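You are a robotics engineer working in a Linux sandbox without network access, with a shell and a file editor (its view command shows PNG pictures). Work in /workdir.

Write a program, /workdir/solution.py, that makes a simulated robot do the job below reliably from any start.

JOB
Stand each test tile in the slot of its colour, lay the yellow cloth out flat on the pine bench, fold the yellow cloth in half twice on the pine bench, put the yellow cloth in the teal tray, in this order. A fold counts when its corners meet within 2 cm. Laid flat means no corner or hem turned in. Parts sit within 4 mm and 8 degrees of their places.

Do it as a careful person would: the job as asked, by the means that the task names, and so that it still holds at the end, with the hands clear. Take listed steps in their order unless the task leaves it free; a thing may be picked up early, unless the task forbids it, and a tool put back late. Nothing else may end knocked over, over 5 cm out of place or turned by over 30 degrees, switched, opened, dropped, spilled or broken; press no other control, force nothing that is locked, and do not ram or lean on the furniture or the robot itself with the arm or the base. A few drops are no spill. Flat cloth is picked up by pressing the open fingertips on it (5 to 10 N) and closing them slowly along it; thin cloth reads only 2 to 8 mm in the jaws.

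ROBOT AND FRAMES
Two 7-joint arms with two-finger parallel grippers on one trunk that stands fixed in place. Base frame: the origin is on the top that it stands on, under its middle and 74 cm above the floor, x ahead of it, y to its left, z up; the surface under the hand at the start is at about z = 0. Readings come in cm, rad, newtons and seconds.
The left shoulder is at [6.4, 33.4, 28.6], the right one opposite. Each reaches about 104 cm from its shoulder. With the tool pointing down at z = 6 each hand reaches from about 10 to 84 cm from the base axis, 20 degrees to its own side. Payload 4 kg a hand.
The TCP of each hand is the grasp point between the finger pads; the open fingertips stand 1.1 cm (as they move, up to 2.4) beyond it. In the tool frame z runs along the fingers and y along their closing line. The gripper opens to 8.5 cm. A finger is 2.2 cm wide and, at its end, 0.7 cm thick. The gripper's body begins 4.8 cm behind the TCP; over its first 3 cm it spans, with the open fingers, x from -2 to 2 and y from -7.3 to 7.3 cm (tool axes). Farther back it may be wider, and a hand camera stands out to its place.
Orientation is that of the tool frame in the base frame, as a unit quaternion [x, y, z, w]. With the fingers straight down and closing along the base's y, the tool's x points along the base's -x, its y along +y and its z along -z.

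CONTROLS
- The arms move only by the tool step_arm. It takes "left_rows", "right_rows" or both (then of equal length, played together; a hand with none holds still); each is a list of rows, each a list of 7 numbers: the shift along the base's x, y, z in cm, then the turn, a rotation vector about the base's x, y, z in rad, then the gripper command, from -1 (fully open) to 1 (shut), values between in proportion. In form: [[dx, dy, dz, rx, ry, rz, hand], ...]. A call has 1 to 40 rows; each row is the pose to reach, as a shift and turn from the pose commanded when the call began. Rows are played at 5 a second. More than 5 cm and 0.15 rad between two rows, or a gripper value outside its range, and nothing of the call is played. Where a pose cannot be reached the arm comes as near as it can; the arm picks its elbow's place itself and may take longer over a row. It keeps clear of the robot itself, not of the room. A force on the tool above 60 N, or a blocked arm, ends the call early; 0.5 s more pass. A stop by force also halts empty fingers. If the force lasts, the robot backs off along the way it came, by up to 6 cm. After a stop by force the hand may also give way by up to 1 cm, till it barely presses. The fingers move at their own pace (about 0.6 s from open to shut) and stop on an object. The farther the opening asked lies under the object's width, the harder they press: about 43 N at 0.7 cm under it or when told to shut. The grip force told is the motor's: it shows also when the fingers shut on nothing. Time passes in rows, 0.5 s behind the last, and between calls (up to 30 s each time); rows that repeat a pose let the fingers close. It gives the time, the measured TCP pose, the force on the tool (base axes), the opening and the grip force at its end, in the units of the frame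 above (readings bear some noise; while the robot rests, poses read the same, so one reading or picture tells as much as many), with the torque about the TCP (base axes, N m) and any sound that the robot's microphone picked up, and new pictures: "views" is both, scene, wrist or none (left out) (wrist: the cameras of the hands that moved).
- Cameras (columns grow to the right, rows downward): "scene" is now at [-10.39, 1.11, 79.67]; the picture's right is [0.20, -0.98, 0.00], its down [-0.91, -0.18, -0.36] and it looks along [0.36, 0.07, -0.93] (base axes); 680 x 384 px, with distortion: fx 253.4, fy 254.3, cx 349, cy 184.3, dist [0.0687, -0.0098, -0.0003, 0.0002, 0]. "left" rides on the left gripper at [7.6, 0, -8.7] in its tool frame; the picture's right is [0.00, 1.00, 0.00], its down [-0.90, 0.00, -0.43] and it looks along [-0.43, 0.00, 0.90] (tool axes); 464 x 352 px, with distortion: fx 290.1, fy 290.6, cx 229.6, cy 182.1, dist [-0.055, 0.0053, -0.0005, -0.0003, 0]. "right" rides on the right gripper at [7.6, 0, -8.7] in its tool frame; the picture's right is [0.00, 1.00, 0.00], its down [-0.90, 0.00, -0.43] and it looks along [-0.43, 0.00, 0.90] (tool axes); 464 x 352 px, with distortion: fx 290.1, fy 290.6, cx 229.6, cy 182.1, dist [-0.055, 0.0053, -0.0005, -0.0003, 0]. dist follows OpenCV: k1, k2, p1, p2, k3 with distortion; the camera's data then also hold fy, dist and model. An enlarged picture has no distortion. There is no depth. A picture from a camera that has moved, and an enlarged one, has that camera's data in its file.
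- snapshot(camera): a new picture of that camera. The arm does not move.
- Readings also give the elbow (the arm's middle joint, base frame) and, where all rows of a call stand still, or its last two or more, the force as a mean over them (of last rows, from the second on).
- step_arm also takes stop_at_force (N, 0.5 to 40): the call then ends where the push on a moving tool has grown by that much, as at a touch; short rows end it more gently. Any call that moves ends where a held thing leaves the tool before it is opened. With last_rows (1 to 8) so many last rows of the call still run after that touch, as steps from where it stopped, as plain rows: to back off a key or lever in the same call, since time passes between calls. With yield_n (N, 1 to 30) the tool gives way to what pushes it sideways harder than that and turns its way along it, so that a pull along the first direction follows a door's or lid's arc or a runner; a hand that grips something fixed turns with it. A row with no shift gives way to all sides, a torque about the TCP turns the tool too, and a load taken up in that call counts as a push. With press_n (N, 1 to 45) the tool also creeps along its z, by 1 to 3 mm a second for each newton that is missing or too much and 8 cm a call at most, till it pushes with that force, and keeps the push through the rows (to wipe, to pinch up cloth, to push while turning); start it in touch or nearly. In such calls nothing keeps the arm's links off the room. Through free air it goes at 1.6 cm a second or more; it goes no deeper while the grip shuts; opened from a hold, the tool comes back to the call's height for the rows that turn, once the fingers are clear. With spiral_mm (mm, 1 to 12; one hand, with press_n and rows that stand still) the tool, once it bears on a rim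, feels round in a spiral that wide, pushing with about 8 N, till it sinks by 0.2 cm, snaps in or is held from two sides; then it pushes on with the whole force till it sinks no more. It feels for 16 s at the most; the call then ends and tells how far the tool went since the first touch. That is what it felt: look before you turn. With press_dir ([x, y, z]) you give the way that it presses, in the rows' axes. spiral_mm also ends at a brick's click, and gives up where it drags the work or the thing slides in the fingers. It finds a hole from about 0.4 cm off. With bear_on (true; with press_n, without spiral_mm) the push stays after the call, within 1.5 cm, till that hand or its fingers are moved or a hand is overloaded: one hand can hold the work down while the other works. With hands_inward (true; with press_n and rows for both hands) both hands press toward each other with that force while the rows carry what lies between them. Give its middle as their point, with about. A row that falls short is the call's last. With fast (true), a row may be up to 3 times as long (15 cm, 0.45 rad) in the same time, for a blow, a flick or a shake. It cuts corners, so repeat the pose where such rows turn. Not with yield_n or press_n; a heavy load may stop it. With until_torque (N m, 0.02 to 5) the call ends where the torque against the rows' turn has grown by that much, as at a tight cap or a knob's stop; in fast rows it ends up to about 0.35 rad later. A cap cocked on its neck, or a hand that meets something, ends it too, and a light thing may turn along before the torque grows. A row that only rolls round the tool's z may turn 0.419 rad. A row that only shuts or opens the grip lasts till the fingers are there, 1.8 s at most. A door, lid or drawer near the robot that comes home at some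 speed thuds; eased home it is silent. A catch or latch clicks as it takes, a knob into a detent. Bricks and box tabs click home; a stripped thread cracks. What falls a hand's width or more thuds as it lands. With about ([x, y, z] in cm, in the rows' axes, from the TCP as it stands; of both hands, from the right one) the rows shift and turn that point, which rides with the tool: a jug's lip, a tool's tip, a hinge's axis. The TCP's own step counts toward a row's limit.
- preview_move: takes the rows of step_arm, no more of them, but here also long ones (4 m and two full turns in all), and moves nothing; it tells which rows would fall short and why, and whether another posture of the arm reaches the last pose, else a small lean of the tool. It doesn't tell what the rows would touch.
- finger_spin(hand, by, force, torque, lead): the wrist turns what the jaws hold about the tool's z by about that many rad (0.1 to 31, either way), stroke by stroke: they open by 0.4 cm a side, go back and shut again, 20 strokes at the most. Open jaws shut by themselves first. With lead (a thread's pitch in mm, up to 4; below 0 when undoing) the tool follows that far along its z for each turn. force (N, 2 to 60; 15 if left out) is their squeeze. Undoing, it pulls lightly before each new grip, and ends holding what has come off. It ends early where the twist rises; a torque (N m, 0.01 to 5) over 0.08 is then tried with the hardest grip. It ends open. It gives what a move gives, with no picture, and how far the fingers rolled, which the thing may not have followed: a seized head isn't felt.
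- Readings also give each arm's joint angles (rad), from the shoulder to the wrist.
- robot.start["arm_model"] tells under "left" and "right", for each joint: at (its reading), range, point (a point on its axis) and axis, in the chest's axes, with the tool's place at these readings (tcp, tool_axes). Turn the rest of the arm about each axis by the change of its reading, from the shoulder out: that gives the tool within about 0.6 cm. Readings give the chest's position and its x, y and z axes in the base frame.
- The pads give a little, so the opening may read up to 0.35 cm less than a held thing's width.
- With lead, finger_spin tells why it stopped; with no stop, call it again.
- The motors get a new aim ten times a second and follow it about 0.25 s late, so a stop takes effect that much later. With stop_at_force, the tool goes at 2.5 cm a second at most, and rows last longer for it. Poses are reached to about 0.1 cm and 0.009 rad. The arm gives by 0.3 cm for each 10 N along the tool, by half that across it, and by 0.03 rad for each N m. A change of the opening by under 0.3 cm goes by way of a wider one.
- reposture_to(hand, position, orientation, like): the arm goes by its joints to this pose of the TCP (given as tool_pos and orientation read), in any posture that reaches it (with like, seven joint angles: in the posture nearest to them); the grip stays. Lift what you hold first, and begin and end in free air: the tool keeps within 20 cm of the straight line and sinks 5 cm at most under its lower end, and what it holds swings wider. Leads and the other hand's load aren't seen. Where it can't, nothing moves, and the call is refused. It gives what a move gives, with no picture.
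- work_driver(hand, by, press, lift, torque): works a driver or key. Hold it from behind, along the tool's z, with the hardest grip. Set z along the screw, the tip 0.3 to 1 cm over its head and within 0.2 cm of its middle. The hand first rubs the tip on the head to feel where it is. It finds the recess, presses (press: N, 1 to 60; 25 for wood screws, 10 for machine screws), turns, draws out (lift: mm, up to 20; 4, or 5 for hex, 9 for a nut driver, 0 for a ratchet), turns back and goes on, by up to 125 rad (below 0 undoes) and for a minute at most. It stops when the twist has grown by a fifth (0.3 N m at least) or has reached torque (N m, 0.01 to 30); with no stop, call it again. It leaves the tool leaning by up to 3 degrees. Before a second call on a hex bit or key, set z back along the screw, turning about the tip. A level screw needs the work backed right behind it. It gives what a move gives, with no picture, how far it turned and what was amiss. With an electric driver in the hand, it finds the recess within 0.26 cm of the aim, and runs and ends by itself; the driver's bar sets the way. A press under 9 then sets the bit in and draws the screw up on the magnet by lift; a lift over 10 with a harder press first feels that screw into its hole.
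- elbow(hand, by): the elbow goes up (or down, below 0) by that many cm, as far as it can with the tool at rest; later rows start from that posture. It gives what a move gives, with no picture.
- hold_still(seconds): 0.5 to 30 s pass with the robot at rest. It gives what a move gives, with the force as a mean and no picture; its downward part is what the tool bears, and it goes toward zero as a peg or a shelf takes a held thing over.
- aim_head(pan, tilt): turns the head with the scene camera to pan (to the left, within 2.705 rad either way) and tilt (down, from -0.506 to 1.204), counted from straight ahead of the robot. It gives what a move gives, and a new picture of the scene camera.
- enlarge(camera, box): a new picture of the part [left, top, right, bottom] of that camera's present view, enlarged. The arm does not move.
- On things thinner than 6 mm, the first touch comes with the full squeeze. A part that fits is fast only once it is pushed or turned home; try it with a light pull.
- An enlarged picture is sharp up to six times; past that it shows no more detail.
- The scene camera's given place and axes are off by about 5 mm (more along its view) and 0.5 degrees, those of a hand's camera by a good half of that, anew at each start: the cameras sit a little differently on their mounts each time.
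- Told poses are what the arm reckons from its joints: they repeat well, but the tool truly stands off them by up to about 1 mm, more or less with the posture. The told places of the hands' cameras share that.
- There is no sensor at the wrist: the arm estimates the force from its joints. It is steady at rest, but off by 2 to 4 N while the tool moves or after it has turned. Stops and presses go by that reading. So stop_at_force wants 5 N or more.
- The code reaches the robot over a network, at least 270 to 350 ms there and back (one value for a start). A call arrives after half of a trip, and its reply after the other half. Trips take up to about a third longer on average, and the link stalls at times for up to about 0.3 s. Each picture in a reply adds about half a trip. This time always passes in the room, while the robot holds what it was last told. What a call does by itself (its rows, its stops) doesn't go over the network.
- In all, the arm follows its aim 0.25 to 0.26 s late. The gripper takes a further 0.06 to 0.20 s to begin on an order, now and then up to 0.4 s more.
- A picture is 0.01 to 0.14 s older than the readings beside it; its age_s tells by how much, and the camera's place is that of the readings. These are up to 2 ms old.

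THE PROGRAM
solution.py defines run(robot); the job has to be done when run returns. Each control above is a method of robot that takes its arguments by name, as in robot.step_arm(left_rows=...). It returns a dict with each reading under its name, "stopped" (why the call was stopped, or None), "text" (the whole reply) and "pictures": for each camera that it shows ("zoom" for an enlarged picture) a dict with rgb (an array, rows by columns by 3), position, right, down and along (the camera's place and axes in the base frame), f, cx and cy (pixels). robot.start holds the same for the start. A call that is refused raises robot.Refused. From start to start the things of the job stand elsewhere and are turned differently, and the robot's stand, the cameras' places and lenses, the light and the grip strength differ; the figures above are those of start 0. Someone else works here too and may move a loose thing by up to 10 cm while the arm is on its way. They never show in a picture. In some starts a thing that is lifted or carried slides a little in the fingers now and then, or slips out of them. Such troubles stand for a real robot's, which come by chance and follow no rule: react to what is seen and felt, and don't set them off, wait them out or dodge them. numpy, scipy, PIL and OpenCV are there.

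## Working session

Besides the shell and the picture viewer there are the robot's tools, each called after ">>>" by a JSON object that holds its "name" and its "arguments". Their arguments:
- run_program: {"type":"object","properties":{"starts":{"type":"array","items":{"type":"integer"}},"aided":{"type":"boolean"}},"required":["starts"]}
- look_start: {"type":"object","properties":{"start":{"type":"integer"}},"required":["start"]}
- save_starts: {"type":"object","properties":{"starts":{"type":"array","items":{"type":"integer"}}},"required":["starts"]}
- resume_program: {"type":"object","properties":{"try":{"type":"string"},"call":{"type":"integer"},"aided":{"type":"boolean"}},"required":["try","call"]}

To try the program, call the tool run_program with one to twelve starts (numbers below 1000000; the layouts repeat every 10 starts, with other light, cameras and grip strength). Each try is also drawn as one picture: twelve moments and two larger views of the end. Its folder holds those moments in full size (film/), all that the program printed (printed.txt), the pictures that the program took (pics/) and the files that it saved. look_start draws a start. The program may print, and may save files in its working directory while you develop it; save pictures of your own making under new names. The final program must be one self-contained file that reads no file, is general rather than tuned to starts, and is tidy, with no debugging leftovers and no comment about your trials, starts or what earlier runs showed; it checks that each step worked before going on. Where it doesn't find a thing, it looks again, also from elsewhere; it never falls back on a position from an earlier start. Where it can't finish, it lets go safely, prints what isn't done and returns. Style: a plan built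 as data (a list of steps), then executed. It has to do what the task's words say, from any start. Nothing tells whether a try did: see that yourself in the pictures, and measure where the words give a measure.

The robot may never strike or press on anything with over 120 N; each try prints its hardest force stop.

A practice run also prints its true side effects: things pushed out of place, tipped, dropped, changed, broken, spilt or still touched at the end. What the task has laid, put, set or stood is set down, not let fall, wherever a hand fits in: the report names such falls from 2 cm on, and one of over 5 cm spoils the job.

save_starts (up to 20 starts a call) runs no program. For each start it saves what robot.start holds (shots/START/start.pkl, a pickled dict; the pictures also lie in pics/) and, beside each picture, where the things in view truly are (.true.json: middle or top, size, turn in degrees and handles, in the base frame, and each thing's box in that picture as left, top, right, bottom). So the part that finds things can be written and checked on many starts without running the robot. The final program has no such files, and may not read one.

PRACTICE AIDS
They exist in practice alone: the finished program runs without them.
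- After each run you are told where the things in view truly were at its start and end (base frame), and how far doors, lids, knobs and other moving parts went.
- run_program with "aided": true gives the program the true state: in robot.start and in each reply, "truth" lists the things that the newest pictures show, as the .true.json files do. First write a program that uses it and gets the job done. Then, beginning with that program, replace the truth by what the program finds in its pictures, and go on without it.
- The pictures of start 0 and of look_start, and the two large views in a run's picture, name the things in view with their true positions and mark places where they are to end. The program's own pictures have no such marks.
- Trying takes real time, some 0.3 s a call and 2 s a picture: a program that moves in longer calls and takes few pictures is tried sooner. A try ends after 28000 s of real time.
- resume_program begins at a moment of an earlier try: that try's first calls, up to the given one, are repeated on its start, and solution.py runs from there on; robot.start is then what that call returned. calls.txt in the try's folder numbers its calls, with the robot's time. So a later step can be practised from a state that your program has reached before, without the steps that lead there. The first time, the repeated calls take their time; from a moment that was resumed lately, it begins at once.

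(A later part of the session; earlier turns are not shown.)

```bash
cd /workdir; cat src/10_motion.py src/20_vision.py
```

```text
"""Stand the test tiles in their slots, then spread, fold and stow the yellow cloth.

Lengths are in cm and angles in rad, in the base frame. A pose is the vector
[x, y, z, yaw, lean x, lean y, opening]: the place of the shut fingertips, the turn of the hand
about the vertical (0 with its camera toward -x), the way the wrist leans from above the
fingertips, and the opening of the fingers.
"""
import itertools

import cv2
import numpy as np
from scipy.ndimage import gaussian_filter1d, map_coordinates
from scipy.optimize import least_squares
from scipy.spatial.transform import Rotation

PI = np.pi
HANDS = ('left', 'right')
OTHER = {'left': 'right', 'right': 'left'}
SHOULDER = {'left': np.array([6.4, 33.4, 28.6]), 'right': np.array([6.4, -33.4, 28.6])}
UPPER_ARM, FOREARM, WRIST_TO_TIP, TCP_TO_TIP, OPEN = 42.1, 31.4, 33.4, 2.4, 8.5
DOWN = Rotation.from_quat([0, 1, 0, 0])
TRAVEL_Z = 17.0
# Balls that fill a hand: x, y, z from the fingertips in the tool's axes, and the radius.
HAND_BALLS = np.array([[0, 0, -2, 2], [0, 5, -8, 2.5], [0, -5, -8, 2.5], [7.6, 0, -11, 3],
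                       [0, 0, -12, 4], [0, 0, -19, 5], [0, 0, -26, 5.2], [0, 0, -33, 5.5]])


class Trouble(Exception):
    """A step cannot be finished."""


# ---------------------------------------------------------------- geometry

def length(v):
    return float(np.linalg.norm(v))


def unit(v):
    return np.asarray(v, float) / (length(v) + 1e-12)


def heading(v):
    return float(np.arctan2(v[1], v[0]))


def toward(angle):
    return np.array([np.cos(angle), np.sin(angle)])


def across(v):
    return np.array([-v[1], v[0]])


def wrap(angle, period=2 * PI):
    return (angle + period / 2) % period - period / 2


def pose(xy, z, yaw=PI, lean=(0, 0), gap=0.0):
    return np.array([xy[0], xy[1], z, yaw, lean[0], lean[1], gap], float)


def altered(p, xy=None, z=None, yaw=None, lean=None, gap=None):
    p = p.copy()
    for where, value in ((slice(0, 2), xy), (2, z), (3, yaw), (slice(4, 6), lean), (6, gap)):
        if value is not None:
            p[where] = value
    return p


def rotation(p):
    return Rotation.from_rotvec([-p[5], p[4], 0]) * Rotation.from_rotvec([0, 0, p[3]]) * DOWN


def tcp(p):
    return p[:3] - rotation(p).apply([0, 0, TCP_TO_TIP])


def tip_shortfall(gap):
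    """How far open fingertips end short of shut ones."""
    return float(np.interp(gap, [0, 2, 3.5, 5, 6.5, 8.5], [0, 0, 0.1, 0.3, 0.6, 1.3]))


def easy_yaw(hand, xy):
    """The yaw at which the last joint is in the middle of its range."""
    return heading(np.asarray(xy)[:2] - SHOULDER[hand][:2]) + PI


def reach_strain(hand, p):
    """Zero where the wrist is well in reach and the elbow does not swing out behind the robot."""
    wrist = p[:3] - rotation(p).apply([0, 0, WRIST_TO_TIP]) - SHOULDER[hand]
    d = length(wrist)
    bend = np.arccos(np.clip((UPPER_ARM ** 2 + d * d - FOREARM ** 2) / (2 * UPPER_ARM * d), -1, 1))
    return max(0, 27 - d) + max(0, d - 70) + 30 * max(0, np.arcsin(wrist[2] / d) + bend - 1.8)


def strain(hand, p):
    return reach_strain(hand, p) + 30 * max(0, abs(p[3] - easy_yaw(hand, p)) - 2.7)


def eased(hand, p, axis=None, most=0.7):
    """The pose with the least extra lean along the axis that brings it into easy reach."""
    if axis is None:
        axis = unit(p[:2] - SHOULDER[hand][:2])
    leans = sorted(np.arange(-most, most + 0.01, 0.05), key=abs)
    best = p
    for lean in leans:
        if reach_strain(hand, best) == 0:
            break
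        best = min(best, altered(p, lean=p[4:6] + axis * lean), key=lambda q: reach_strain(hand, q))
    return best


def hand_clearance(a, b):
    balls = [p[:3] + rotation(p).apply(HAND_BALLS[:, :3]) for p in (a, b)]
    apart = np.linalg.norm(balls[0][:, None] - balls[1][None], axis=2)
    return float((apart - HAND_BALLS[:, 3, None] - HAND_BALLS[None, :, 3]).min())


def look_pose(xy, height, yaw=PI, tilt=0.3):
    """The pose whose camera, at this height, has the spot in the part clear of the fingers."""
    p = pose((0, 0), 0, yaw, toward(yaw) * tilt, OPEN)
    camera, ray = rotation(p).apply([[7.6, 0, -8.7 - TCP_TO_TIP], [-0.26, 0, 0.97]])
    p[:3] = np.array([xy[0], xy[1], 0]) + ray / ray[2] * height - camera
    return p


# ---------------------------------------------------------------- motion

class Rig:
    """The robot, moved by poses."""

    def __init__(self, robot):
        self.robot, self.state, self.aim = robot, dict(robot.start), {}
        self.camera_error = np.zeros(6)
        for hand, sign in (('left', -1), ('right', 1)):
            yaw = easy_yaw(hand, self.state[hand + '_tool_pos'])
            yaw += sign * self.state[hand + '_joint angles'][6]
            self.aim[hand] = pose((0, 0), 0, yaw, gap=self.gap(hand) if self.gap(hand) > 1 else 0)
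            self.aim[hand] = self.measured(hand)

    def gap(self, hand):
        return self.state[hand + '_finger_gap']

    def measured(self, hand):
        turn = Rotation.from_quat(self.state[hand + '_orientation'])
        up, aim = turn.apply([0, 0, -1]), self.aim[hand]
        lean = unit(up[:2]) * np.arccos(np.clip(up[2], -1, 1))
        yaw = (Rotation.from_rotvec([lean[1], -lean[0], 0]) * turn * DOWN.inv()).as_rotvec()[2]
        tip = np.array(self.state[hand + '_tool_pos']) - TCP_TO_TIP * up
        return pose(tip, tip[2], aim[3] + wrap(yaw - aim[3]), lean, aim[6])

    def call(self, control, **arguments):
        reply = getattr(self.robot, control)(**arguments)
        self.state.update({'pictures': {}, **reply})
        return reply

    def rows(self, hand, track):
        back, origin = rotation(self.aim[hand]).inv(), tcp(self.aim[hand])
        return [np.r_[tcp(p) - origin, (rotation(p) * back).as_rotvec(),
                      np.clip(1 - 2 * p[6] / OPEN, -1, 1)].tolist() for p in track]

    def play(self, tracks, **options):
        """Play one call of poses for each hand; tell whether it ran to its end."""
        rows = {hand + '_rows': self.rows(hand, track) for hand, track in tracks.items()}
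        reply = self.call('step_arm', **rows, **options)
        complete = not reply['stopped']
        for hand, track in tracks.items():
            self.aim[hand] = track[-1].copy()
            actual = self.measured(hand)
            short = length(actual[:3] - track[-1][:3]) > 1 or length(actual[3:6] - track[-1][3:6]) > 0.1
            if short or reply['stopped'] or 'press_n' in options:
                self.aim[hand] = actual
                complete = complete and 'press_n' in options
        return complete

    def tracks(self, ways, step):
        ways = {hand: [self.aim[hand], *np.atleast_2d(way)] for hand, way in ways.items()}
        tracks = {hand: [] for hand in ways}
        for i in range(max(map(len, ways.values())) - 1):
            legs = {hand: (way[min(i, len(way) - 1)], way[min(i + 1, len(way) - 1)])
                    for hand, way in ways.items()}
            count = int(np.ceil(max(max(length(b[:3] - a[:3]) / step, length(b[3:6] - a[3:6]) / 0.135, 1)
                                    for a, b in legs.values())))
            for hand, (a, b) in legs.items():
                tracks[hand] += [a + (b - a) * (j + 1) / count for j in range(count)]
        return tracks

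    def move(self, ways, step=4.4, hold=0, views='none', despite_loss=False, **options):
        """Take the hands together through their poses; tell whether they arrived."""
        tracks = {hand: track + track[-1:] * hold for hand, track in self.tracks(ways, step).items()}
        while True:
            count = total = len(next(iter(tracks.values())))
            while count > 40 or any(length(p[3:6] - self.aim[hand][3:6]) > 2.9
                                    for hand, track in tracks.items() for p in track[:count]):
                count -= 1
            complete = self.play({hand: track[:count] for hand, track in tracks.items()},
                                 views=views if count == total else 'none', **options)
            if despite_loss and 'left the tool' in (self.state['stopped'] or ''):
                passed = min(range(count), key=lambda i: sum(length(track[i][:3] - self.aim[hand][:3])
                                                             for hand, track in tracks.items()))
                rest = {hand: track[min(passed + 1, total - 1):] for hand, track in tracks.items()}
                return self.move(rest, views=views, **options)
            if count == total or not complete:
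                return complete
            tracks = {hand: track[count:] for hand, track in tracks.items()}

    def travel(self, goals, **options):
        """Go up, over the things on the bench and down to the goals."""
        ways = {}
        for hand, goal in goals.items():
            now = self.aim[hand]
            if length(goal[:2] - now[:2]) < 4 and abs(goal[3] - now[3]) < 0.5:
                ways[hand] = [now, now, goal]
            else:
                ways[hand] = [altered(now, z=max(now[2], TRAVEL_Z)),
                              altered(goal, z=max(goal[2], TRAVEL_Z)), goal]
        return self.move(ways, **options)

    def picture(self, camera):
        """The picture that came with the last call, or else a new one."""
        if camera not in (self.state.get('pictures') or {}):
            self.call('snapshot', camera=camera)
        picture = dict(self.state['pictures'][camera])
        picture['position'] = np.array(picture['position'], float)
        if camera in HANDS:
            picture['gap'] = self.gap(camera)
        return corrected(picture, self.camera_error) if camera == 'right' else picture

    def look(self, spot, height, yaws=None, also=None):
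        """A picture of the spot from the right hand, while the left hand goes to also."""
        now = self.aim['right'][3]
        views = [look_pose(spot, height, yaw, tilt) for yaw in yaws or np.arange(2, 7) * PI / 4
                 for tilt in np.arange(0.3, -0.35, -0.1)]
        view = min(views, key=lambda p: strain('right', p) + 0.3 * abs(p[3] - now)
                   - 3 * p[4:6] @ toward(p[3]))
        goals = {'right': eased('right', view)}
        if also is not None:
            goals['left'] = also
        if any(length(goal - self.aim[hand]) > 0.01 for hand, goal in goals.items()):
            self.travel(goals, hold=2, views='wrist')
        return self.picture('right')


# ---------------------------------------------------------------- vision

def axes_of(picture):
    return np.array([picture['right'], picture['down'], picture['along']], float)


def distortion(picture, x, y):
    k1, k2, p1, p2, k3 = picture.get('dist', [0] * 5)
    r2 = x * x + y * y
    radial = r2 * (k1 + r2 * (k2 + r2 * k3))
    return (x * radial + 2 * p1 * x * y + p2 * (r2 + 2 * x * x),
            y * radial + p1 * (r2 + 2 * y * y) + 2 * p2 * x * y)


def project(picture, points):
    local = (np.asarray(points, float) - picture['position']) @ axes_of(picture).T
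    x, y = (np.clip(local[..., i] / np.maximum(local[..., 2], 0.1), -2, 2) for i in (0, 1))
    dx, dy = distortion(picture, x, y)
    return np.stack([picture['cx'] + picture['f'] * (x + dx),
                     picture['cy'] + picture.get('fy', picture['f']) * (y + dy)], -1)


def on_plane(picture, pixels, z):
    """Where the rays through these pixels meet the height z."""
    pixels = np.asarray(pixels, float)
    x = u = (pixels[..., 0] - picture['cx']) / picture['f']
    y = v = (pixels[..., 1] - picture['cy']) / picture.get('fy', picture['f'])
    for _ in range(6):
        dx, dy = distortion(picture, x, y)
        x, y = u - dx, v - dy
    rays = np.stack([x, y, np.ones_like(x)], -1) @ axes_of(picture)
    origin = np.asarray(picture['position'], float)
    return origin[:2] + rays[..., :2] * ((z - origin[2]) / np.minimum(rays[..., 2:], -0.05))


def corrected(picture, error):
    """The picture with its camera shifted and turned by error, given in the camera's own axes."""
    axes = axes_of(picture)
    right, down, along = Rotation.from_rotvec(error[3:]).as_matrix() @ axes
    return dict(picture, position=picture['position'] + error[:3] @ axes, right=right, down=down, along=along)


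def tints(picture):
    """Per pixel: redness, yellowness and lightness as logarithms, relative to the bench's wood."""
    level = np.log(cv2.GaussianBlur(picture['rgb'].astype(np.float32), (0, 0), 0.7) + 4)
    tint = np.dstack([level[..., 0] - level[..., 1], level[..., 1] - level[..., 2], level[..., 1]])
    woody = (tint[..., 0] > 0.22) & (tint[..., 0] < 0.7) & (np.abs(tint[..., 1] - 1.45 * tint[..., 0]) < 0.3)
    return tint - (np.median(tint[woody], 0) if woody.mean() > 0.03 else np.float32([0.35, 0.5, 4.5]))


COLOURS = {
    'yellow': lambda red, yellow, light: (yellow - 1.45 * red > 0.33) & (yellow > 0.08) & (red > -0.36),
    'teal': lambda red, yellow, light: (red < -0.5) & (yellow > -0.57) & (yellow < -0.28),
    'blue': lambda red, yellow, light: (red < -0.38) & (yellow < -0.55),
    'green': lambda red, yellow, light: (red < -0.48) & (yellow > -0.25),
    'red': lambda red, yellow, light: (red > 0.15) & (yellow - red < -0.55),
    'cream': lambda red, yellow, light: (red < -0.19) & (red > -0.42) & (yellow > -0.47) & (yellow < -0.05)
    & (light > 0.3),
}


def coloured(picture, colour):
    if 'tints' not in picture:
        picture['tints'] = tints(picture)
    return COLOURS[colour](*np.moveaxis(picture['tints'], 2, 0))


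def unobstructed(picture):
    """The part of a hand's picture that neither its frame nor the fingers cut."""
    rows, columns = np.indices(picture['rgb'].shape[:2])
    clear = (rows > 1) & (rows < rows.max() - 1) & (columns > 1) & (columns < columns.max() - 1)
    if 'gap' in picture:
        clear &= (rows < picture['cy'] + 30) | (np.abs(columns - picture['cx']) < 11.5 * picture['gap'] - 10)
    return clear


def disc(radius):
    return cv2.getStructuringElement(cv2.MORPH_ELLIPSE, (2 * radius + 1, 2 * radius + 1))


def evenly_spaced(loop):
    """A closed chain of cells, smoothed and with its points one cell apart."""
    loop = gaussian_filter1d(loop.astype(float), 1.2, axis=0, mode='wrap')
    loop = np.vstack([loop, loop[:1]])
    run = np.r_[0, np.cumsum(np.linalg.norm(np.diff(loop, axis=0), axis=1))]
    return np.stack([np.interp(np.arange(0, run[-1] + 0.01), run, loop[:, i]) for i in (0, 1)], -1)


class Patch:
    """The largest patch of one colour, seen from above on a level plane."""
    CELL, HALF = 0.2, 45

    def __init__(self, picture, colour, centre, z):
        self.colour, self.z, self.origin = colour, z, np.asarray(centre, float) - self.HALF
        steps = np.arange(0, 2 * self.HALF, self.CELL)
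        x, y = np.meshgrid(self.origin[0] + steps, self.origin[1] + steps)
        pixels = project(picture, np.dstack([x, y, np.full_like(x, z)])).astype(np.float32)
        self.seen, self.raw = (cv2.remap(mask.astype(np.float32), pixels, None, cv2.INTER_LINEAR) > 0.5
                               for mask in (unobstructed(picture), coloured(picture, colour)))
        mask = cv2.morphologyEx(np.uint8(self.raw & self.seen), cv2.MORPH_CLOSE, disc(2))
        contours = cv2.findContours(mask, cv2.RETR_EXTERNAL, cv2.CHAIN_APPROX_NONE)[0]
        self.mask, self.area = np.zeros_like(mask), 0.0
        if contours:
            contour = max(contours, key=cv2.contourArea)
            cv2.drawContours(self.mask, [contour], 0, 1, -1)
            self.area = self.mask.sum() * self.CELL ** 2
            self.outline = self.origin + evenly_spaced(contour[::-1, 0]) * self.CELL  # anticlockwise
            self.middle = self.origin + np.argwhere(self.mask).mean(0)[::-1] * self.CELL
            self.whole = bool(self.seen[cv2.dilate(self.mask, disc(2)) > 0].all())
            self.depths = cv2.distanceTransform(self.mask, cv2.DIST_L2, 5) * self.CELL

    def cells(self, points):
        index = np.round((np.asarray(points) - self.origin) / self.CELL).astype(int)
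        index = np.clip(index, 0, len(self.mask) - 1)
        return index[..., 1], index[..., 0]

    def depth(self, points):
        """How far inside the patch the points lie."""
        return self.depths[self.cells(points)]

    def rectangle(self):
        """Middle, the axis nearest to x, and the sizes along and across it."""
        middle, sizes, degrees = cv2.minAreaRect(self.outline.astype(np.float32))
        angle = wrap(np.radians(degrees), PI / 2)
        swapped = abs(wrap(np.radians(degrees) - angle, PI)) > 0.1
        return np.array(middle), toward(angle), np.array(sizes[::-1] if swapped else sizes)

    def unmoved(self, picture, slack):
        """Whether a new picture shows the patch's outline within slack of where it was."""
        new, rim = Patch(picture, self.colour, self.origin + self.HALF, self.z), disc(int(slack / self.CELL))
        near = cv2.dilate(self.mask, disc(int(8 / self.CELL))) > 0
        gone = (cv2.erode(self.mask & self.raw, rim) > 0) & new.seen & (cv2.dilate(np.uint8(new.raw), disc(2)) == 0)
        come = (cv2.dilate(self.mask, rim) == 0) & near & (new.mask > 0)
        return (gone.sum() + come.sum()) * self.CELL ** 2 < 5


def blobs(picture, colour, least):
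    """The pixels of each patch of a colour that has at least so many, largest first."""
    mask = cv2.morphologyEx(np.uint8(coloured(picture, colour)), cv2.MORPH_OPEN, disc(1))
    count, labels, stats, _ = cv2.connectedComponentsWithStats(mask)
    order = sorted(range(1, count), key=lambda i: -stats[i, cv2.CC_STAT_AREA])
    return [np.argwhere(labels == i)[:, ::-1] for i in order if stats[i, cv2.CC_STAT_AREA] >= least]


def glimpse(picture, colour, z):
    """Roughly where the largest patch of a colour within the arms' reach lies, or None."""
    spots = [on_plane(picture, pixels.mean(0), z) for pixels in blobs(picture, colour, 25)]
    return next((spot for spot in spots if 8 < spot[0] < 65 and abs(spot[1]) < 110), None)
```

```bash
cd /workdir; cat src/30_shape.py src/40_parts.py src/50_job.py src/55_tiles.py
```

```text
# ---------------------------------------------------------------- the cloth's outline

SIDE = 27.6


def stretch(cloth, index, start, end):
    """The outline from start to end, in cm along it from its point of this index."""
    steps = np.arange(start / cloth.CELL, end / cloth.CELL, np.sign(end - start)).astype(int)
    return cloth.outline[(index + steps) % len(cloth.outline)]


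def line_through(points):
    """Middle, direction and roughness of a run of points."""
    middle = points.mean(0)
    way = np.linalg.svd(points - middle, full_matrices=False)[2][0]
    return middle, way * np.sign(way @ (points[-1] - points[0])), float(np.std((points - middle) @ across(way)))


class Landmark:
    """A point of the outline, the lines that leave it, and how like a true corner it looks."""

    def __init__(self, cloth, index):
        self.index, self.at = index % len(cloth.outline), cloth.outline[index % len(cloth.outline)]
        a, self.forward, rough_a = line_through(stretch(cloth, index, 0.8, 5))
        b, self.backward, rough_b = line_through(stretch(cloth, index, -0.8, -5))
        angle = (heading(self.backward) - heading(self.forward)) % (2 * PI)
        if 0.8 < angle < 2.2:
            meeting = a + self.forward * np.linalg.solve(np.c_[self.forward, -self.backward], b - a)[0]
            self.at = meeting if length(meeting - self.at) < 0.9 else self.at
        self.trueness = np.exp(-((angle - PI / 2) / 0.33) ** 2 - (max(rough_a, rough_b) / 0.25) ** 2)


def corners_of(cloth):
    outline, reach = cloth.outline, int(2 / cloth.CELL)
    ahead, behind = np.roll(outline, -reach, 0) - outline, outline - np.roll(outline, reach, 0)
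    turn = wrap(np.arctan2(ahead[:, 1], ahead[:, 0]) - np.arctan2(behind[:, 1], behind[:, 0]))
    sharpest = np.max([np.roll(turn, shift) for shift in range(-reach, reach + 1)], 0)
    return [Landmark(cloth, index) for index in np.flatnonzero((turn == sharpest) & (turn > 0.5))]


def flank_end(cloth, corner, sign):
    """Where the outline stops running straight on from a corner."""
    flank = stretch(cloth, corner.index, 0, sign * SIDE)
    count = 10
    while count < len(flank) and np.abs((flank[:count] - flank[0]) @ across(unit(flank[count] - flank[0]))).max() < 0.7:
        count += 2
    return Landmark(cloth, corner.index + sign * (count - 6))


def hems_of(cloth, doubtful):
    """Stretches of the outline that may be hems, best first, as (merit, start, end)."""
    corners = corners_of(cloth)
    pairs = list(itertools.permutations(corners, 2))
    for corner in corners:
        pairs += [(corner, flank_end(cloth, corner, 1)), (flank_end(cloth, corner, -1), corner)]
    hems = []
    for a, b in pairs:
        span, way = length(b.at - a.at), unit(b.at - a.at)
        if not 13.5 < span < SIDE + 1.5 or min(a.forward @ way, -b.backward @ way) < 0.6:
            continue
        run = (b.index - a.index) % len(cloth.outline) * cloth.CELL
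        inward = (stretch(cloth, a.index, 0, run) - a.at) @ across(way)
        if inward.min() > -2.5 and inward.max() < 6:
            merit = span / SIDE + 0.5 * (a.trueness + b.trueness) + 0.1 * inward.min() - 0.04 * inward.max()
            merit -= 0.2 * sum(length(end.at - spot) < 6 for spot in doubtful for end in (a, b))
            hems.append((merit, a, b))
    return sorted(hems, key=lambda hem: -hem[0])


def misfit(cloth):
    """How far the outline stays short of its rectangle: at the corners, and along the sides."""
    middle, axis, sizes = cloth.rectangle()
    local = (cloth.outline - middle) @ np.c_[axis, across(axis)]
    corners = [np.linalg.norm(local - sizes / 2 * signs, axis=1).min()
               for signs in itertools.product((1, -1), repeat=2)]
    return max(corners), float((sizes / 2 - np.abs(local)).min(1).max())


# ---------------------------------------------------------------- the rest and the tiles

TILE_COLOURS = ('green', 'red', 'cream', 'blue')
TILE_WIDTH, TILE_THICKNESS = 6.0, 1.6
BOARD_Z, SLOT_FLOOR_Z, REST_Z, BENCH_EDGE_X = 0.9, 0.9, 3.7, 57.5
MARKS_APART, SLOT_PITCH, REST_SIZE = 8.25, 4.6, np.array([19.6, 9.6])


def marks_in(picture):
    """The patches that have the size of a slot's colour mark, as (colour, pixel, place)."""
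    marks, clear = [], unobstructed(picture)
    for colour in TILE_COLOURS:
        for pixels in blobs(picture, colour, 12):
            points = on_plane(picture, pixels, REST_Z).astype(np.float32)
            narrow, wide = sorted(cv2.minAreaRect(points)[1])
            blur = 2.5 * length(picture['position'] - np.r_[points[0], REST_Z]) / picture['f']
            if 1.0 - blur < narrow < 1.6 and 2.05 - blur < wide < 2.7 and clear[pixels[:, 1], pixels[:, 0]].all():
                marks.append((colour, project(picture, np.r_[points.mean(0), REST_Z]), points.mean(0)))
    return marks


class Rest:
    """The slotted rest: its middle, the heading of its row of slots and their colours in order."""

    def __init__(self, middle, angle, order):
        self.middle, self.angle, self.order = np.asarray(middle, float), angle, order

    def slot(self, colour):
        return self.middle + toward(self.angle) * SLOT_PITCH * (self.order.index(colour) - 1.5)

    def mark(self, colour, side):
        return self.slot(colour) + across(toward(self.angle)) * side * MARKS_APART / 2

    def footprint(self, margin):
        axis = toward(self.angle)
        signs = np.array(list(itertools.product((1, -1), repeat=2)))
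        return self.middle + (signs * (REST_SIZE / 2 + margin)) @ np.array([axis, across(axis)])

    def covers(self, spot, margin):
        axis = toward(self.angle)
        return (np.abs([(spot - self.middle) @ axis, (spot - self.middle) @ across(axis)]) < REST_SIZE / 2 + margin).all()

    def matches(self, marks, within):
        return [(colour, side, pixel, place) for colour, pixel, place in marks for side in (1, -1)
                if length(place - self.mark(colour, side)) < within]

    def fitted(self, matches):
        def errors(v):
            rest = Rest(v[:2], v[2], self.order)
            return np.concatenate([rest.mark(colour, side) - place for colour, side, _, place in matches])

        v = least_squares(errors, np.r_[self.middle, self.angle], loss='soft_l1', f_scale=0.05).x
        return Rest(v[:2], v[2], self.order)


def rest_in(picture, order=None):
    """The rest that most marks in the picture agree on, with those marks; None if too few do."""
    marks, best = marks_in(picture), (None, [])
    for (colour, _, a), (other, _, b) in itertools.permutations(marks, 2):
        if colour == other and abs(length(b - a) - MARKS_APART) < 0.7:
            angle = heading(across(b - a))
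            for colours in [order] if order else itertools.permutations(TILE_COLOURS):
                rest = Rest((a + b) / 2 - toward(angle) * SLOT_PITCH * (colours.index(colour) - 1.5), angle, colours)
                best = max(best, (rest, rest.matches(marks, 0.8)), key=lambda found: len(found[1]))
    rest, matches = best
    enough = len(matches) >= 4 and (order or len({match[0] for match in matches}) == 4)
    return (rest.fitted(matches), matches) if enough else None


def camera_error(views, rest):
    """How the camera sits off its told place, from views (picture, matched marks) of one rest."""
    def errors(v):
        found = Rest(v[6:8], v[8], rest.order)
        misses = [project(corrected(picture, v[:6]), [np.r_[found.mark(colour, side), REST_Z] for colour, side, _, _ in matches])
                  - [match[2] for match in matches] for picture, matches in views]
        return np.r_[np.concatenate(misses).ravel() / 0.6, v[:3] / 0.25, v[3:6] / 0.004]

    fit = least_squares(errors, np.r_[np.zeros(6), rest.middle, rest.angle], loss='soft_l1', x_scale='jac')
    return fit.x[:6] if np.median(np.abs(fit.fun[:-6])) < 1.5 and length(fit.x[:3]) < 1.2 else None


class Tile:
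    """A tile as a box: the middle and heading of its top face, that face's height and its depth."""

    def __init__(self, middle, angle, top):
        self.middle, self.angle, self.top = np.asarray(middle, float), angle, top
        self.standing = top > TILE_WIDTH - 0.5
        self.depth, self.height = (TILE_THICKNESS, TILE_WIDTH) if self.standing else (TILE_WIDTH, TILE_THICKNESS)

    def points(self, shares, z):
        axis = toward(self.angle)
        xy = self.middle + (np.asarray(shares) * [TILE_WIDTH / 2, self.depth / 2]) @ np.array([axis, across(axis)])
        return np.c_[xy, np.full(len(xy), z)]

    def silhouette(self, picture):
        square = [(1, 1), (1, -1), (-1, -1), (-1, 1)]
        box = np.vstack([self.points(square, z) for z in (self.top, self.top - self.height)])
        pixels = project(picture, box)
        return pixels[cv2.convexHull(pixels.astype(np.float32), returnPoints=False)[:, 0]]


def fit_tile(picture, pixels, top, ground, marks, sides_show):
    """The box whose top face lies within a patch that lies within its silhouette, and the misfit."""
    mask = np.zeros(picture['rgb'].shape[:2], np.uint8)
    mask[pixels[:, 1], pixels[:, 0]] = 1
    edge = max(cv2.findContours(mask, cv2.RETR_EXTERNAL, cv2.CHAIN_APPROX_NONE)[0], key=len)[:, 0]
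    cv2.drawContours(mask, [edge], 0, 1, -1)
    outside = cv2.distanceTransform(np.uint8((mask == 0) & unobstructed(picture)), cv2.DIST_L2, 5)
    for mark in marks:
        clear = np.linalg.norm(on_plane(picture, edge, REST_Z) - mark, axis=1) > 1.6
        edge = edge[clear] if clear.sum() > 20 else edge
    edge = edge[np.linspace(0, len(edge) - 1, 60).astype(int)].astype(float)
    run = np.linspace(-1, 1, 9)
    rim = np.array([(a, b) for a in run for b in run if max(abs(a), abs(b)) == 1])

    def errors(v):
        tile = Tile(v[:2], v[2], top)
        face, hull = project(picture, tile.points(rim, top)), tile.silhouette(picture)
        sides = np.roll(hull, -1, 0) - hull
        normals = np.c_[sides[:, 1], -sides[:, 0]] / (np.linalg.norm(sides, axis=1)[:, None] + 1e-9)
        beyond = ((edge[:, None] - hull) * normals).sum(2).max(1) + 1
        foot = project(picture, tile.points(rim[::3], max(top - tile.height, ground)))
        bare = [map_coordinates(outside, points.T[::-1], order=1, mode='nearest') for points in (face, foot)]
        return np.r_[bare[0], 0.5 * sides_show * bare[1], np.maximum(beyond, 0)]

    points = on_plane(picture, pixels, top)
    guesses = [np.r_[spot, angle] for angle in np.arange(12) * PI / 12
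               for spot in (points.mean(0), on_plane(picture, pixels.mean(0), top * 0.7))]
    guesses.sort(key=lambda v: np.abs(errors(v)).sum())
    fits = [least_squares(errors, v, loss='soft_l1', x_scale=[1, 1, 0.3], max_nfev=25) for v in guesses[:3]]
    fit = min(fits, key=lambda fit: fit.cost)
    scale = length(picture['position'] - np.r_[fit.x[:2], top]) / picture['f']
    return Tile(fit.x[:2], fit.x[2], top), float(np.sqrt(np.mean(fit.fun ** 2)) * scale)


def tile_in(picture, colour, rest, near, within):
    """The tile of this colour that fits the picture best within a distance of a spot, or None."""
    marks, found = [rest.mark(colour, side) for side in (1, -1)], []
    for pixels in blobs(picture, colour, 60)[:8]:
        points = on_plane(picture, pixels, REST_Z + 1).astype(np.float32)
        spot = points.mean(0)
        if 4.5 < max(cv2.minAreaRect(points)[1]) < 17 and length(spot - near) < within and spot[0] < BENCH_EDGE_X + 2:
            if rest.covers(spot, 0):
                tops = [SLOT_FLOOR_Z + TILE_WIDTH, REST_Z + TILE_WIDTH, REST_Z + TILE_THICKNESS]
            else:
                tops = [BOARD_Z + TILE_WIDTH, TILE_WIDTH, BOARD_Z + TILE_THICKNESS, TILE_THICKNESS]
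            for rank, top in enumerate(tops):
                tile, misfit = fit_tile(picture, pixels, top, REST_Z * rest.covers(spot, 0), marks, colour != 'cream')
                found.append((misfit + (0.1 if rest.covers(spot, 0) else 0.025) * min(rank, 1), tile))
                if misfit < 0.05:
                    break
    misfit, tile = min(found, key=lambda fit: fit[0], default=(np.inf, None))
    return tile if misfit < 0.25 else None


# ---------------------------------------------------------------- the bench

WORK_X, SURVEY_HEIGHT, HOVER_Z = 40.5, 54, 8.0
TRAY_HALF, TRAY_RIM_Z, TRAY_FLOOR_Z, LANE = 9.5, 2.5, 0.4, 40
THINGS = {'cloth': ('yellow', 0.2, 60), 'tray': ('teal', TRAY_RIM_Z, 120)}


class Job:
    """The robot and what it has learnt about the bench."""

    def __init__(self, robot):
        self.rig = Rig(robot)
        scene = self.rig.picture('scene')
        self.last_seen = {thing: glimpse(scene, colour, z) for thing, (colour, z, _) in THINGS.items()}
        self.tile_hints = [spot for colour in ('red', 'green') if (spot := glimpse(scene, colour, REST_Z)) is not None]
        self.rest = self.tiles_at = self.place = self.tray_home = None
        self.creases = []

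    def aside(self, hand, y):
        """A pose in which the hand leaves the bench round y to the other one."""
        side = 1 if hand == 'left' else -1
        p = pose((WORK_X + 2, y + side * 32), 22, self.rig.aim[hand][3], gap=4)
        easy = easy_yaw(hand, p)
        return eased(hand, altered(p, yaw=np.clip(p[3], easy - 1.6, easy + 1.6)))

    def find(self, thing, yaws=None):
        """Look at a thing from above, and along the bench if it is not where it was last seen."""
        colour, z, least = THINGS[thing]
        spots = [self.last_seen[thing]] * (self.last_seen[thing] is not None)
        spots += [np.array([WORK_X - 5, y]) for y in (-25, 5, -55)]
        for spot in spots:
            for height in (SURVEY_HEIGHT, SURVEY_HEIGHT, SURVEY_HEIGHT + 6):
                spot = np.array([np.clip(spot[0], 30, 46), spot[1]])
                picture = self.rig.look(spot, height, yaws, self.aside('left', spot[1]))
                patch = Patch(picture, colour, spot, z)
                if patch.area < least:
                    break
                spot = self.last_seen[thing] = patch.middle
                if patch.whole:
                    patch.picture = picture
                    return patch
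        raise Trouble(f'the {thing} is not to be seen')

    def hover(self, grips, patch, slack):
        """Bring the hands over their grips; tell whether the thing still lies as it was seen."""
        goals = {hand: altered(grip, z=HOVER_Z + patch.z) for hand, grip in grips.items()}
        for hand in set(HANDS) - set(grips):
            goals[hand] = self.aside(hand, grips[OTHER[hand]][1])
        return (self.rig.travel(goals, hold=1, views='wrist')
                and all(patch.unmoved(self.rig.picture(hand), slack) for hand in grips))

    def let_go(self, hands, gap=4.0):
        aims = {hand: altered(self.rig.aim[hand], gap=max(gap, self.rig.aim[hand][6])) for hand in hands}
        self.rig.move({hand: [p, p, p, altered(p, z=max(p[2], HOVER_Z + 2))] for hand, p in aims.items()})


def slide_tray(job, tray, goal):
    """Take the tray by its rim and slide it until its middle is at the goal."""
    rig = job.rig
    for _ in range(4):
        middle, axis, _ = tray.rectangle()
        if length(goal - middle) < 2:
            return
        grip = pose(middle - across(axis) * (TRAY_HALF - 0.2), 1.0, heading(axis) + PI, gap=3.4)
        if job.hover({'right': grip}, tray, 2.0) and rig.move({'right': grip}, step=2.5):
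            rig.move({'right': altered(grip, gap=0)}, hold=2)
            if rig.gap('right') > 0.1:
                end = altered(grip, xy=grip[:2] + goal - middle, gap=0)
                arrived = rig.move({'right': end}, step=2.2)
                job.last_seen['tray'] = middle + rig.aim['right'][:2] - grip[:2]
                if arrived and rig.gap('right') > 0.1:
                    return job.let_go(['right'], 2.5)
        job.let_go(['right'], 2.5)
        tray = job.find('tray')
    raise Trouble('the tray does not slide')


def make_room(job):
    """Slide the tray to the right until the cloth has room beside it."""
    tray = job.find('tray', [PI])
    home = tray.rectangle()[0]
    others = Patch(tray.picture, 'blue', tray.origin + tray.HALF, 1.0)
    taken = cv2.morphologyEx(np.uint8(others.raw & others.seen), cv2.MORPH_OPEN, disc(4))
    taken[cv2.dilate(tray.mask, disc(12)) > 0] = 0
    taken = others.origin + np.argwhere(taken)[:, ::-1] * others.CELL
    taken = taken[np.abs(taken[:, 0] - WORK_X) < SIDE / 2]
    if job.rest is not None:
        taken = np.vstack([taken, job.rest.footprint(2.5)])
    high = taken[taken[:, 1] > home[1], 1].min(initial=home[1] + LANE - TRAY_HALF)
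    low = taken[taken[:, 1] < home[1], 1].max(initial=-np.inf)
    parked = min(home[1], max(high - LANE - TRAY_HALF, low + TRAY_HALF + 1.5))
    job.place, job.tray_home = np.array([WORK_X, (high + parked + TRAY_HALF) / 2]), home
    slide_tray(job, tray, np.array([home[0], parked]))


def return_tray(job):
    slide_tray(job, job.find('tray'), job.tray_home)


# ---------------------------------------------------------------- placing the tiles

TILE_GRIP_DEPTH, TILE_GAP = 2.6, 3.4
TILE_HANG = TILE_WIDTH - TILE_GRIP_DEPTH


def find_rest(job):
    """Find the rest and, from views of it from three sides, how the right camera sits."""
    rig = job.rig
    for y in [hint[1] + 6 for hint in job.tile_hints[:1]] + [-70, -40, -90, -10]:
        views, spot = [], np.array([WORK_X, y])
        for yaw, height in ((0, 42), (PI, 36), (PI / 2, 29)):
            picture = rig.look(spot, height, [yaw], job.aside('left', spot[1] + 50))
            found = rest_in(picture, job.rest and job.rest.order)
            if found:
                job.rest, spot = found[0], found[0].middle
                views.append((picture, found[1]))
        error = camera_error(views, job.rest) if len(views) > 1 else None
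        if error is not None:
            rig.camera_error = error
            job.rest = (rest_in(corrected(views[-1][0], error), job.rest.order) or [job.rest])[0]
            return
    raise Trouble('the rest with its slots is not to be seen')


def rest_unmoved(job, picture, least):
    return len(job.rest.matches(marks_in(picture), 0.35)) >= least


def tile_yaw(angle):
    """The yaw that closes the fingers across a tile of this heading."""
    return PI / 2 + wrap(angle - PI / 2, PI)


def survey_tile(job, colour):
    """Look at the rest and round it until the tile is seen."""
    for height, turn in ((38, 0), (50, 0), (44, PI / 2), (44, -PI / 2)):
        spot = job.rest.middle + (job.tiles_at - job.rest.middle) / 2 if job.tiles_at is not None else job.rest.middle
        picture = job.rig.look(spot, height + 6 * (job.tiles_at is None), [tile_yaw(job.rest.angle + PI / 2) + turn])
        if not rest_unmoved(job, picture, 4):
            found = rest_in(picture, job.rest.order)
            if not found:
                continue
            job.rest = found[0]
        tile = tile_in(picture, colour, job.rest, job.rest.middle, 32)
        if tile:
            return tile
    raise Trouble(f'the {colour} tile is not to be seen')


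def is_seated(rest, colour, tile):
    return (abs(tile.top - SLOT_FLOOR_Z - TILE_WIDTH) < 0.1 and length(tile.middle - rest.slot(colour)) < 0.5
            and abs(wrap(tile.angle - rest.angle - PI / 2, PI)) < 0.14)


def holds_tile(rig):
    return abs(rig.gap('right') - TILE_THICKNESS) < 0.45


def pick_tile(job, colour, tile):
    """Look again from just above a standing tile and grip its top; give the grip, or None."""
    rig = job.rig
    above = pose(tile.middle, tile.top + 5, tile_yaw(tile.angle), gap=OPEN)
    if not rig.move({'right': above}, hold=2, views='wrist'):
        return None
    near = tile_in(rig.picture('right'), colour, job.rest, tile.middle, 6)
    if not near or not near.standing or length(near.middle - tile.middle) > 1.5:
        return None
    grip = pose(near.middle, near.top - TILE_GRIP_DEPTH, tile_yaw(near.angle), gap=TILE_GAP)
    rig.move({'right': [altered(grip, z=near.top + z) for z in (4.5, 4, 3, 2, 1)]})
    if rig.move({'right': grip}, step=0.9):
        rig.move({'right': altered(grip, gap=0)}, hold=1)
        if holds_tile(rig):
            return altered(grip, gap=0)
    job.let_go(['right'], TILE_GAP)
    return None


def lower_tile(rig, floor):
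    """Lower the held tile until it bears; tell whether it came down to the floor."""
    rig.move({'right': altered(rig.aim['right'], z=floor + TILE_HANG - 0.2)}, step=0.5, stop_at_force=8)
    return rig.measured('right')[2] < floor + TILE_HANG + 0.5


def seat_tile(job, colour, grip):
    """Carry the held tile over the others and lower it into its slot, or else put it back."""
    rig, rest = job.rig, job.rest
    over = BOARD_Z + TILE_WIDTH + 0.8 + TILE_HANG
    above = pose(rest.slot(colour), REST_Z + 0.7 + TILE_HANG, tile_yaw(rest.angle + PI / 2))
    rig.move({'right': [altered(grip, z=over), altered(grip, z=over + 0.1), altered(above, z=over + 0.1),
                        altered(above, z=over)]}, step=2.2, hold=1, views='wrist')
    if holds_tile(rig):
        if rest_unmoved(job, rig.picture('right'), 2):
            rig.move({'right': above}, step=1.5, views='wrist')
            if lower_tile(rig, SLOT_FLOOR_Z):
                return job.let_go(['right'], 2.6)
            rig.play({'right': [rig.aim['right']] * 3}, press_n=10, spiral_mm=5)
            if holds_tile(rig) and lower_tile(rig, SLOT_FLOOR_Z):
                return job.let_go(['right'], 2.6)
        rig.move({'right': [altered(rig.aim['right'], z=over), altered(grip, z=over), altered(grip, z=grip[2] + 1.2)]}, step=2.2)
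        lower_tile(rig, grip[2] - TILE_HANG)
    job.let_go(['right'], TILE_GAP)


def place_tile(job, colour):
    for _ in range(6):
        tile = survey_tile(job, colour)
        if is_seated(job.rest, colour, tile):
            return
        if not tile.standing:
            raise Trouble(f'the {colour} tile lies flat')
        if job.tiles_at is None:
            job.tiles_at = tile.middle
        grip = pick_tile(job, colour, tile)
        if grip is not None:
            seat_tile(job, colour, grip)
    raise Trouble(f'the {colour} tile does not go into its slot')
```

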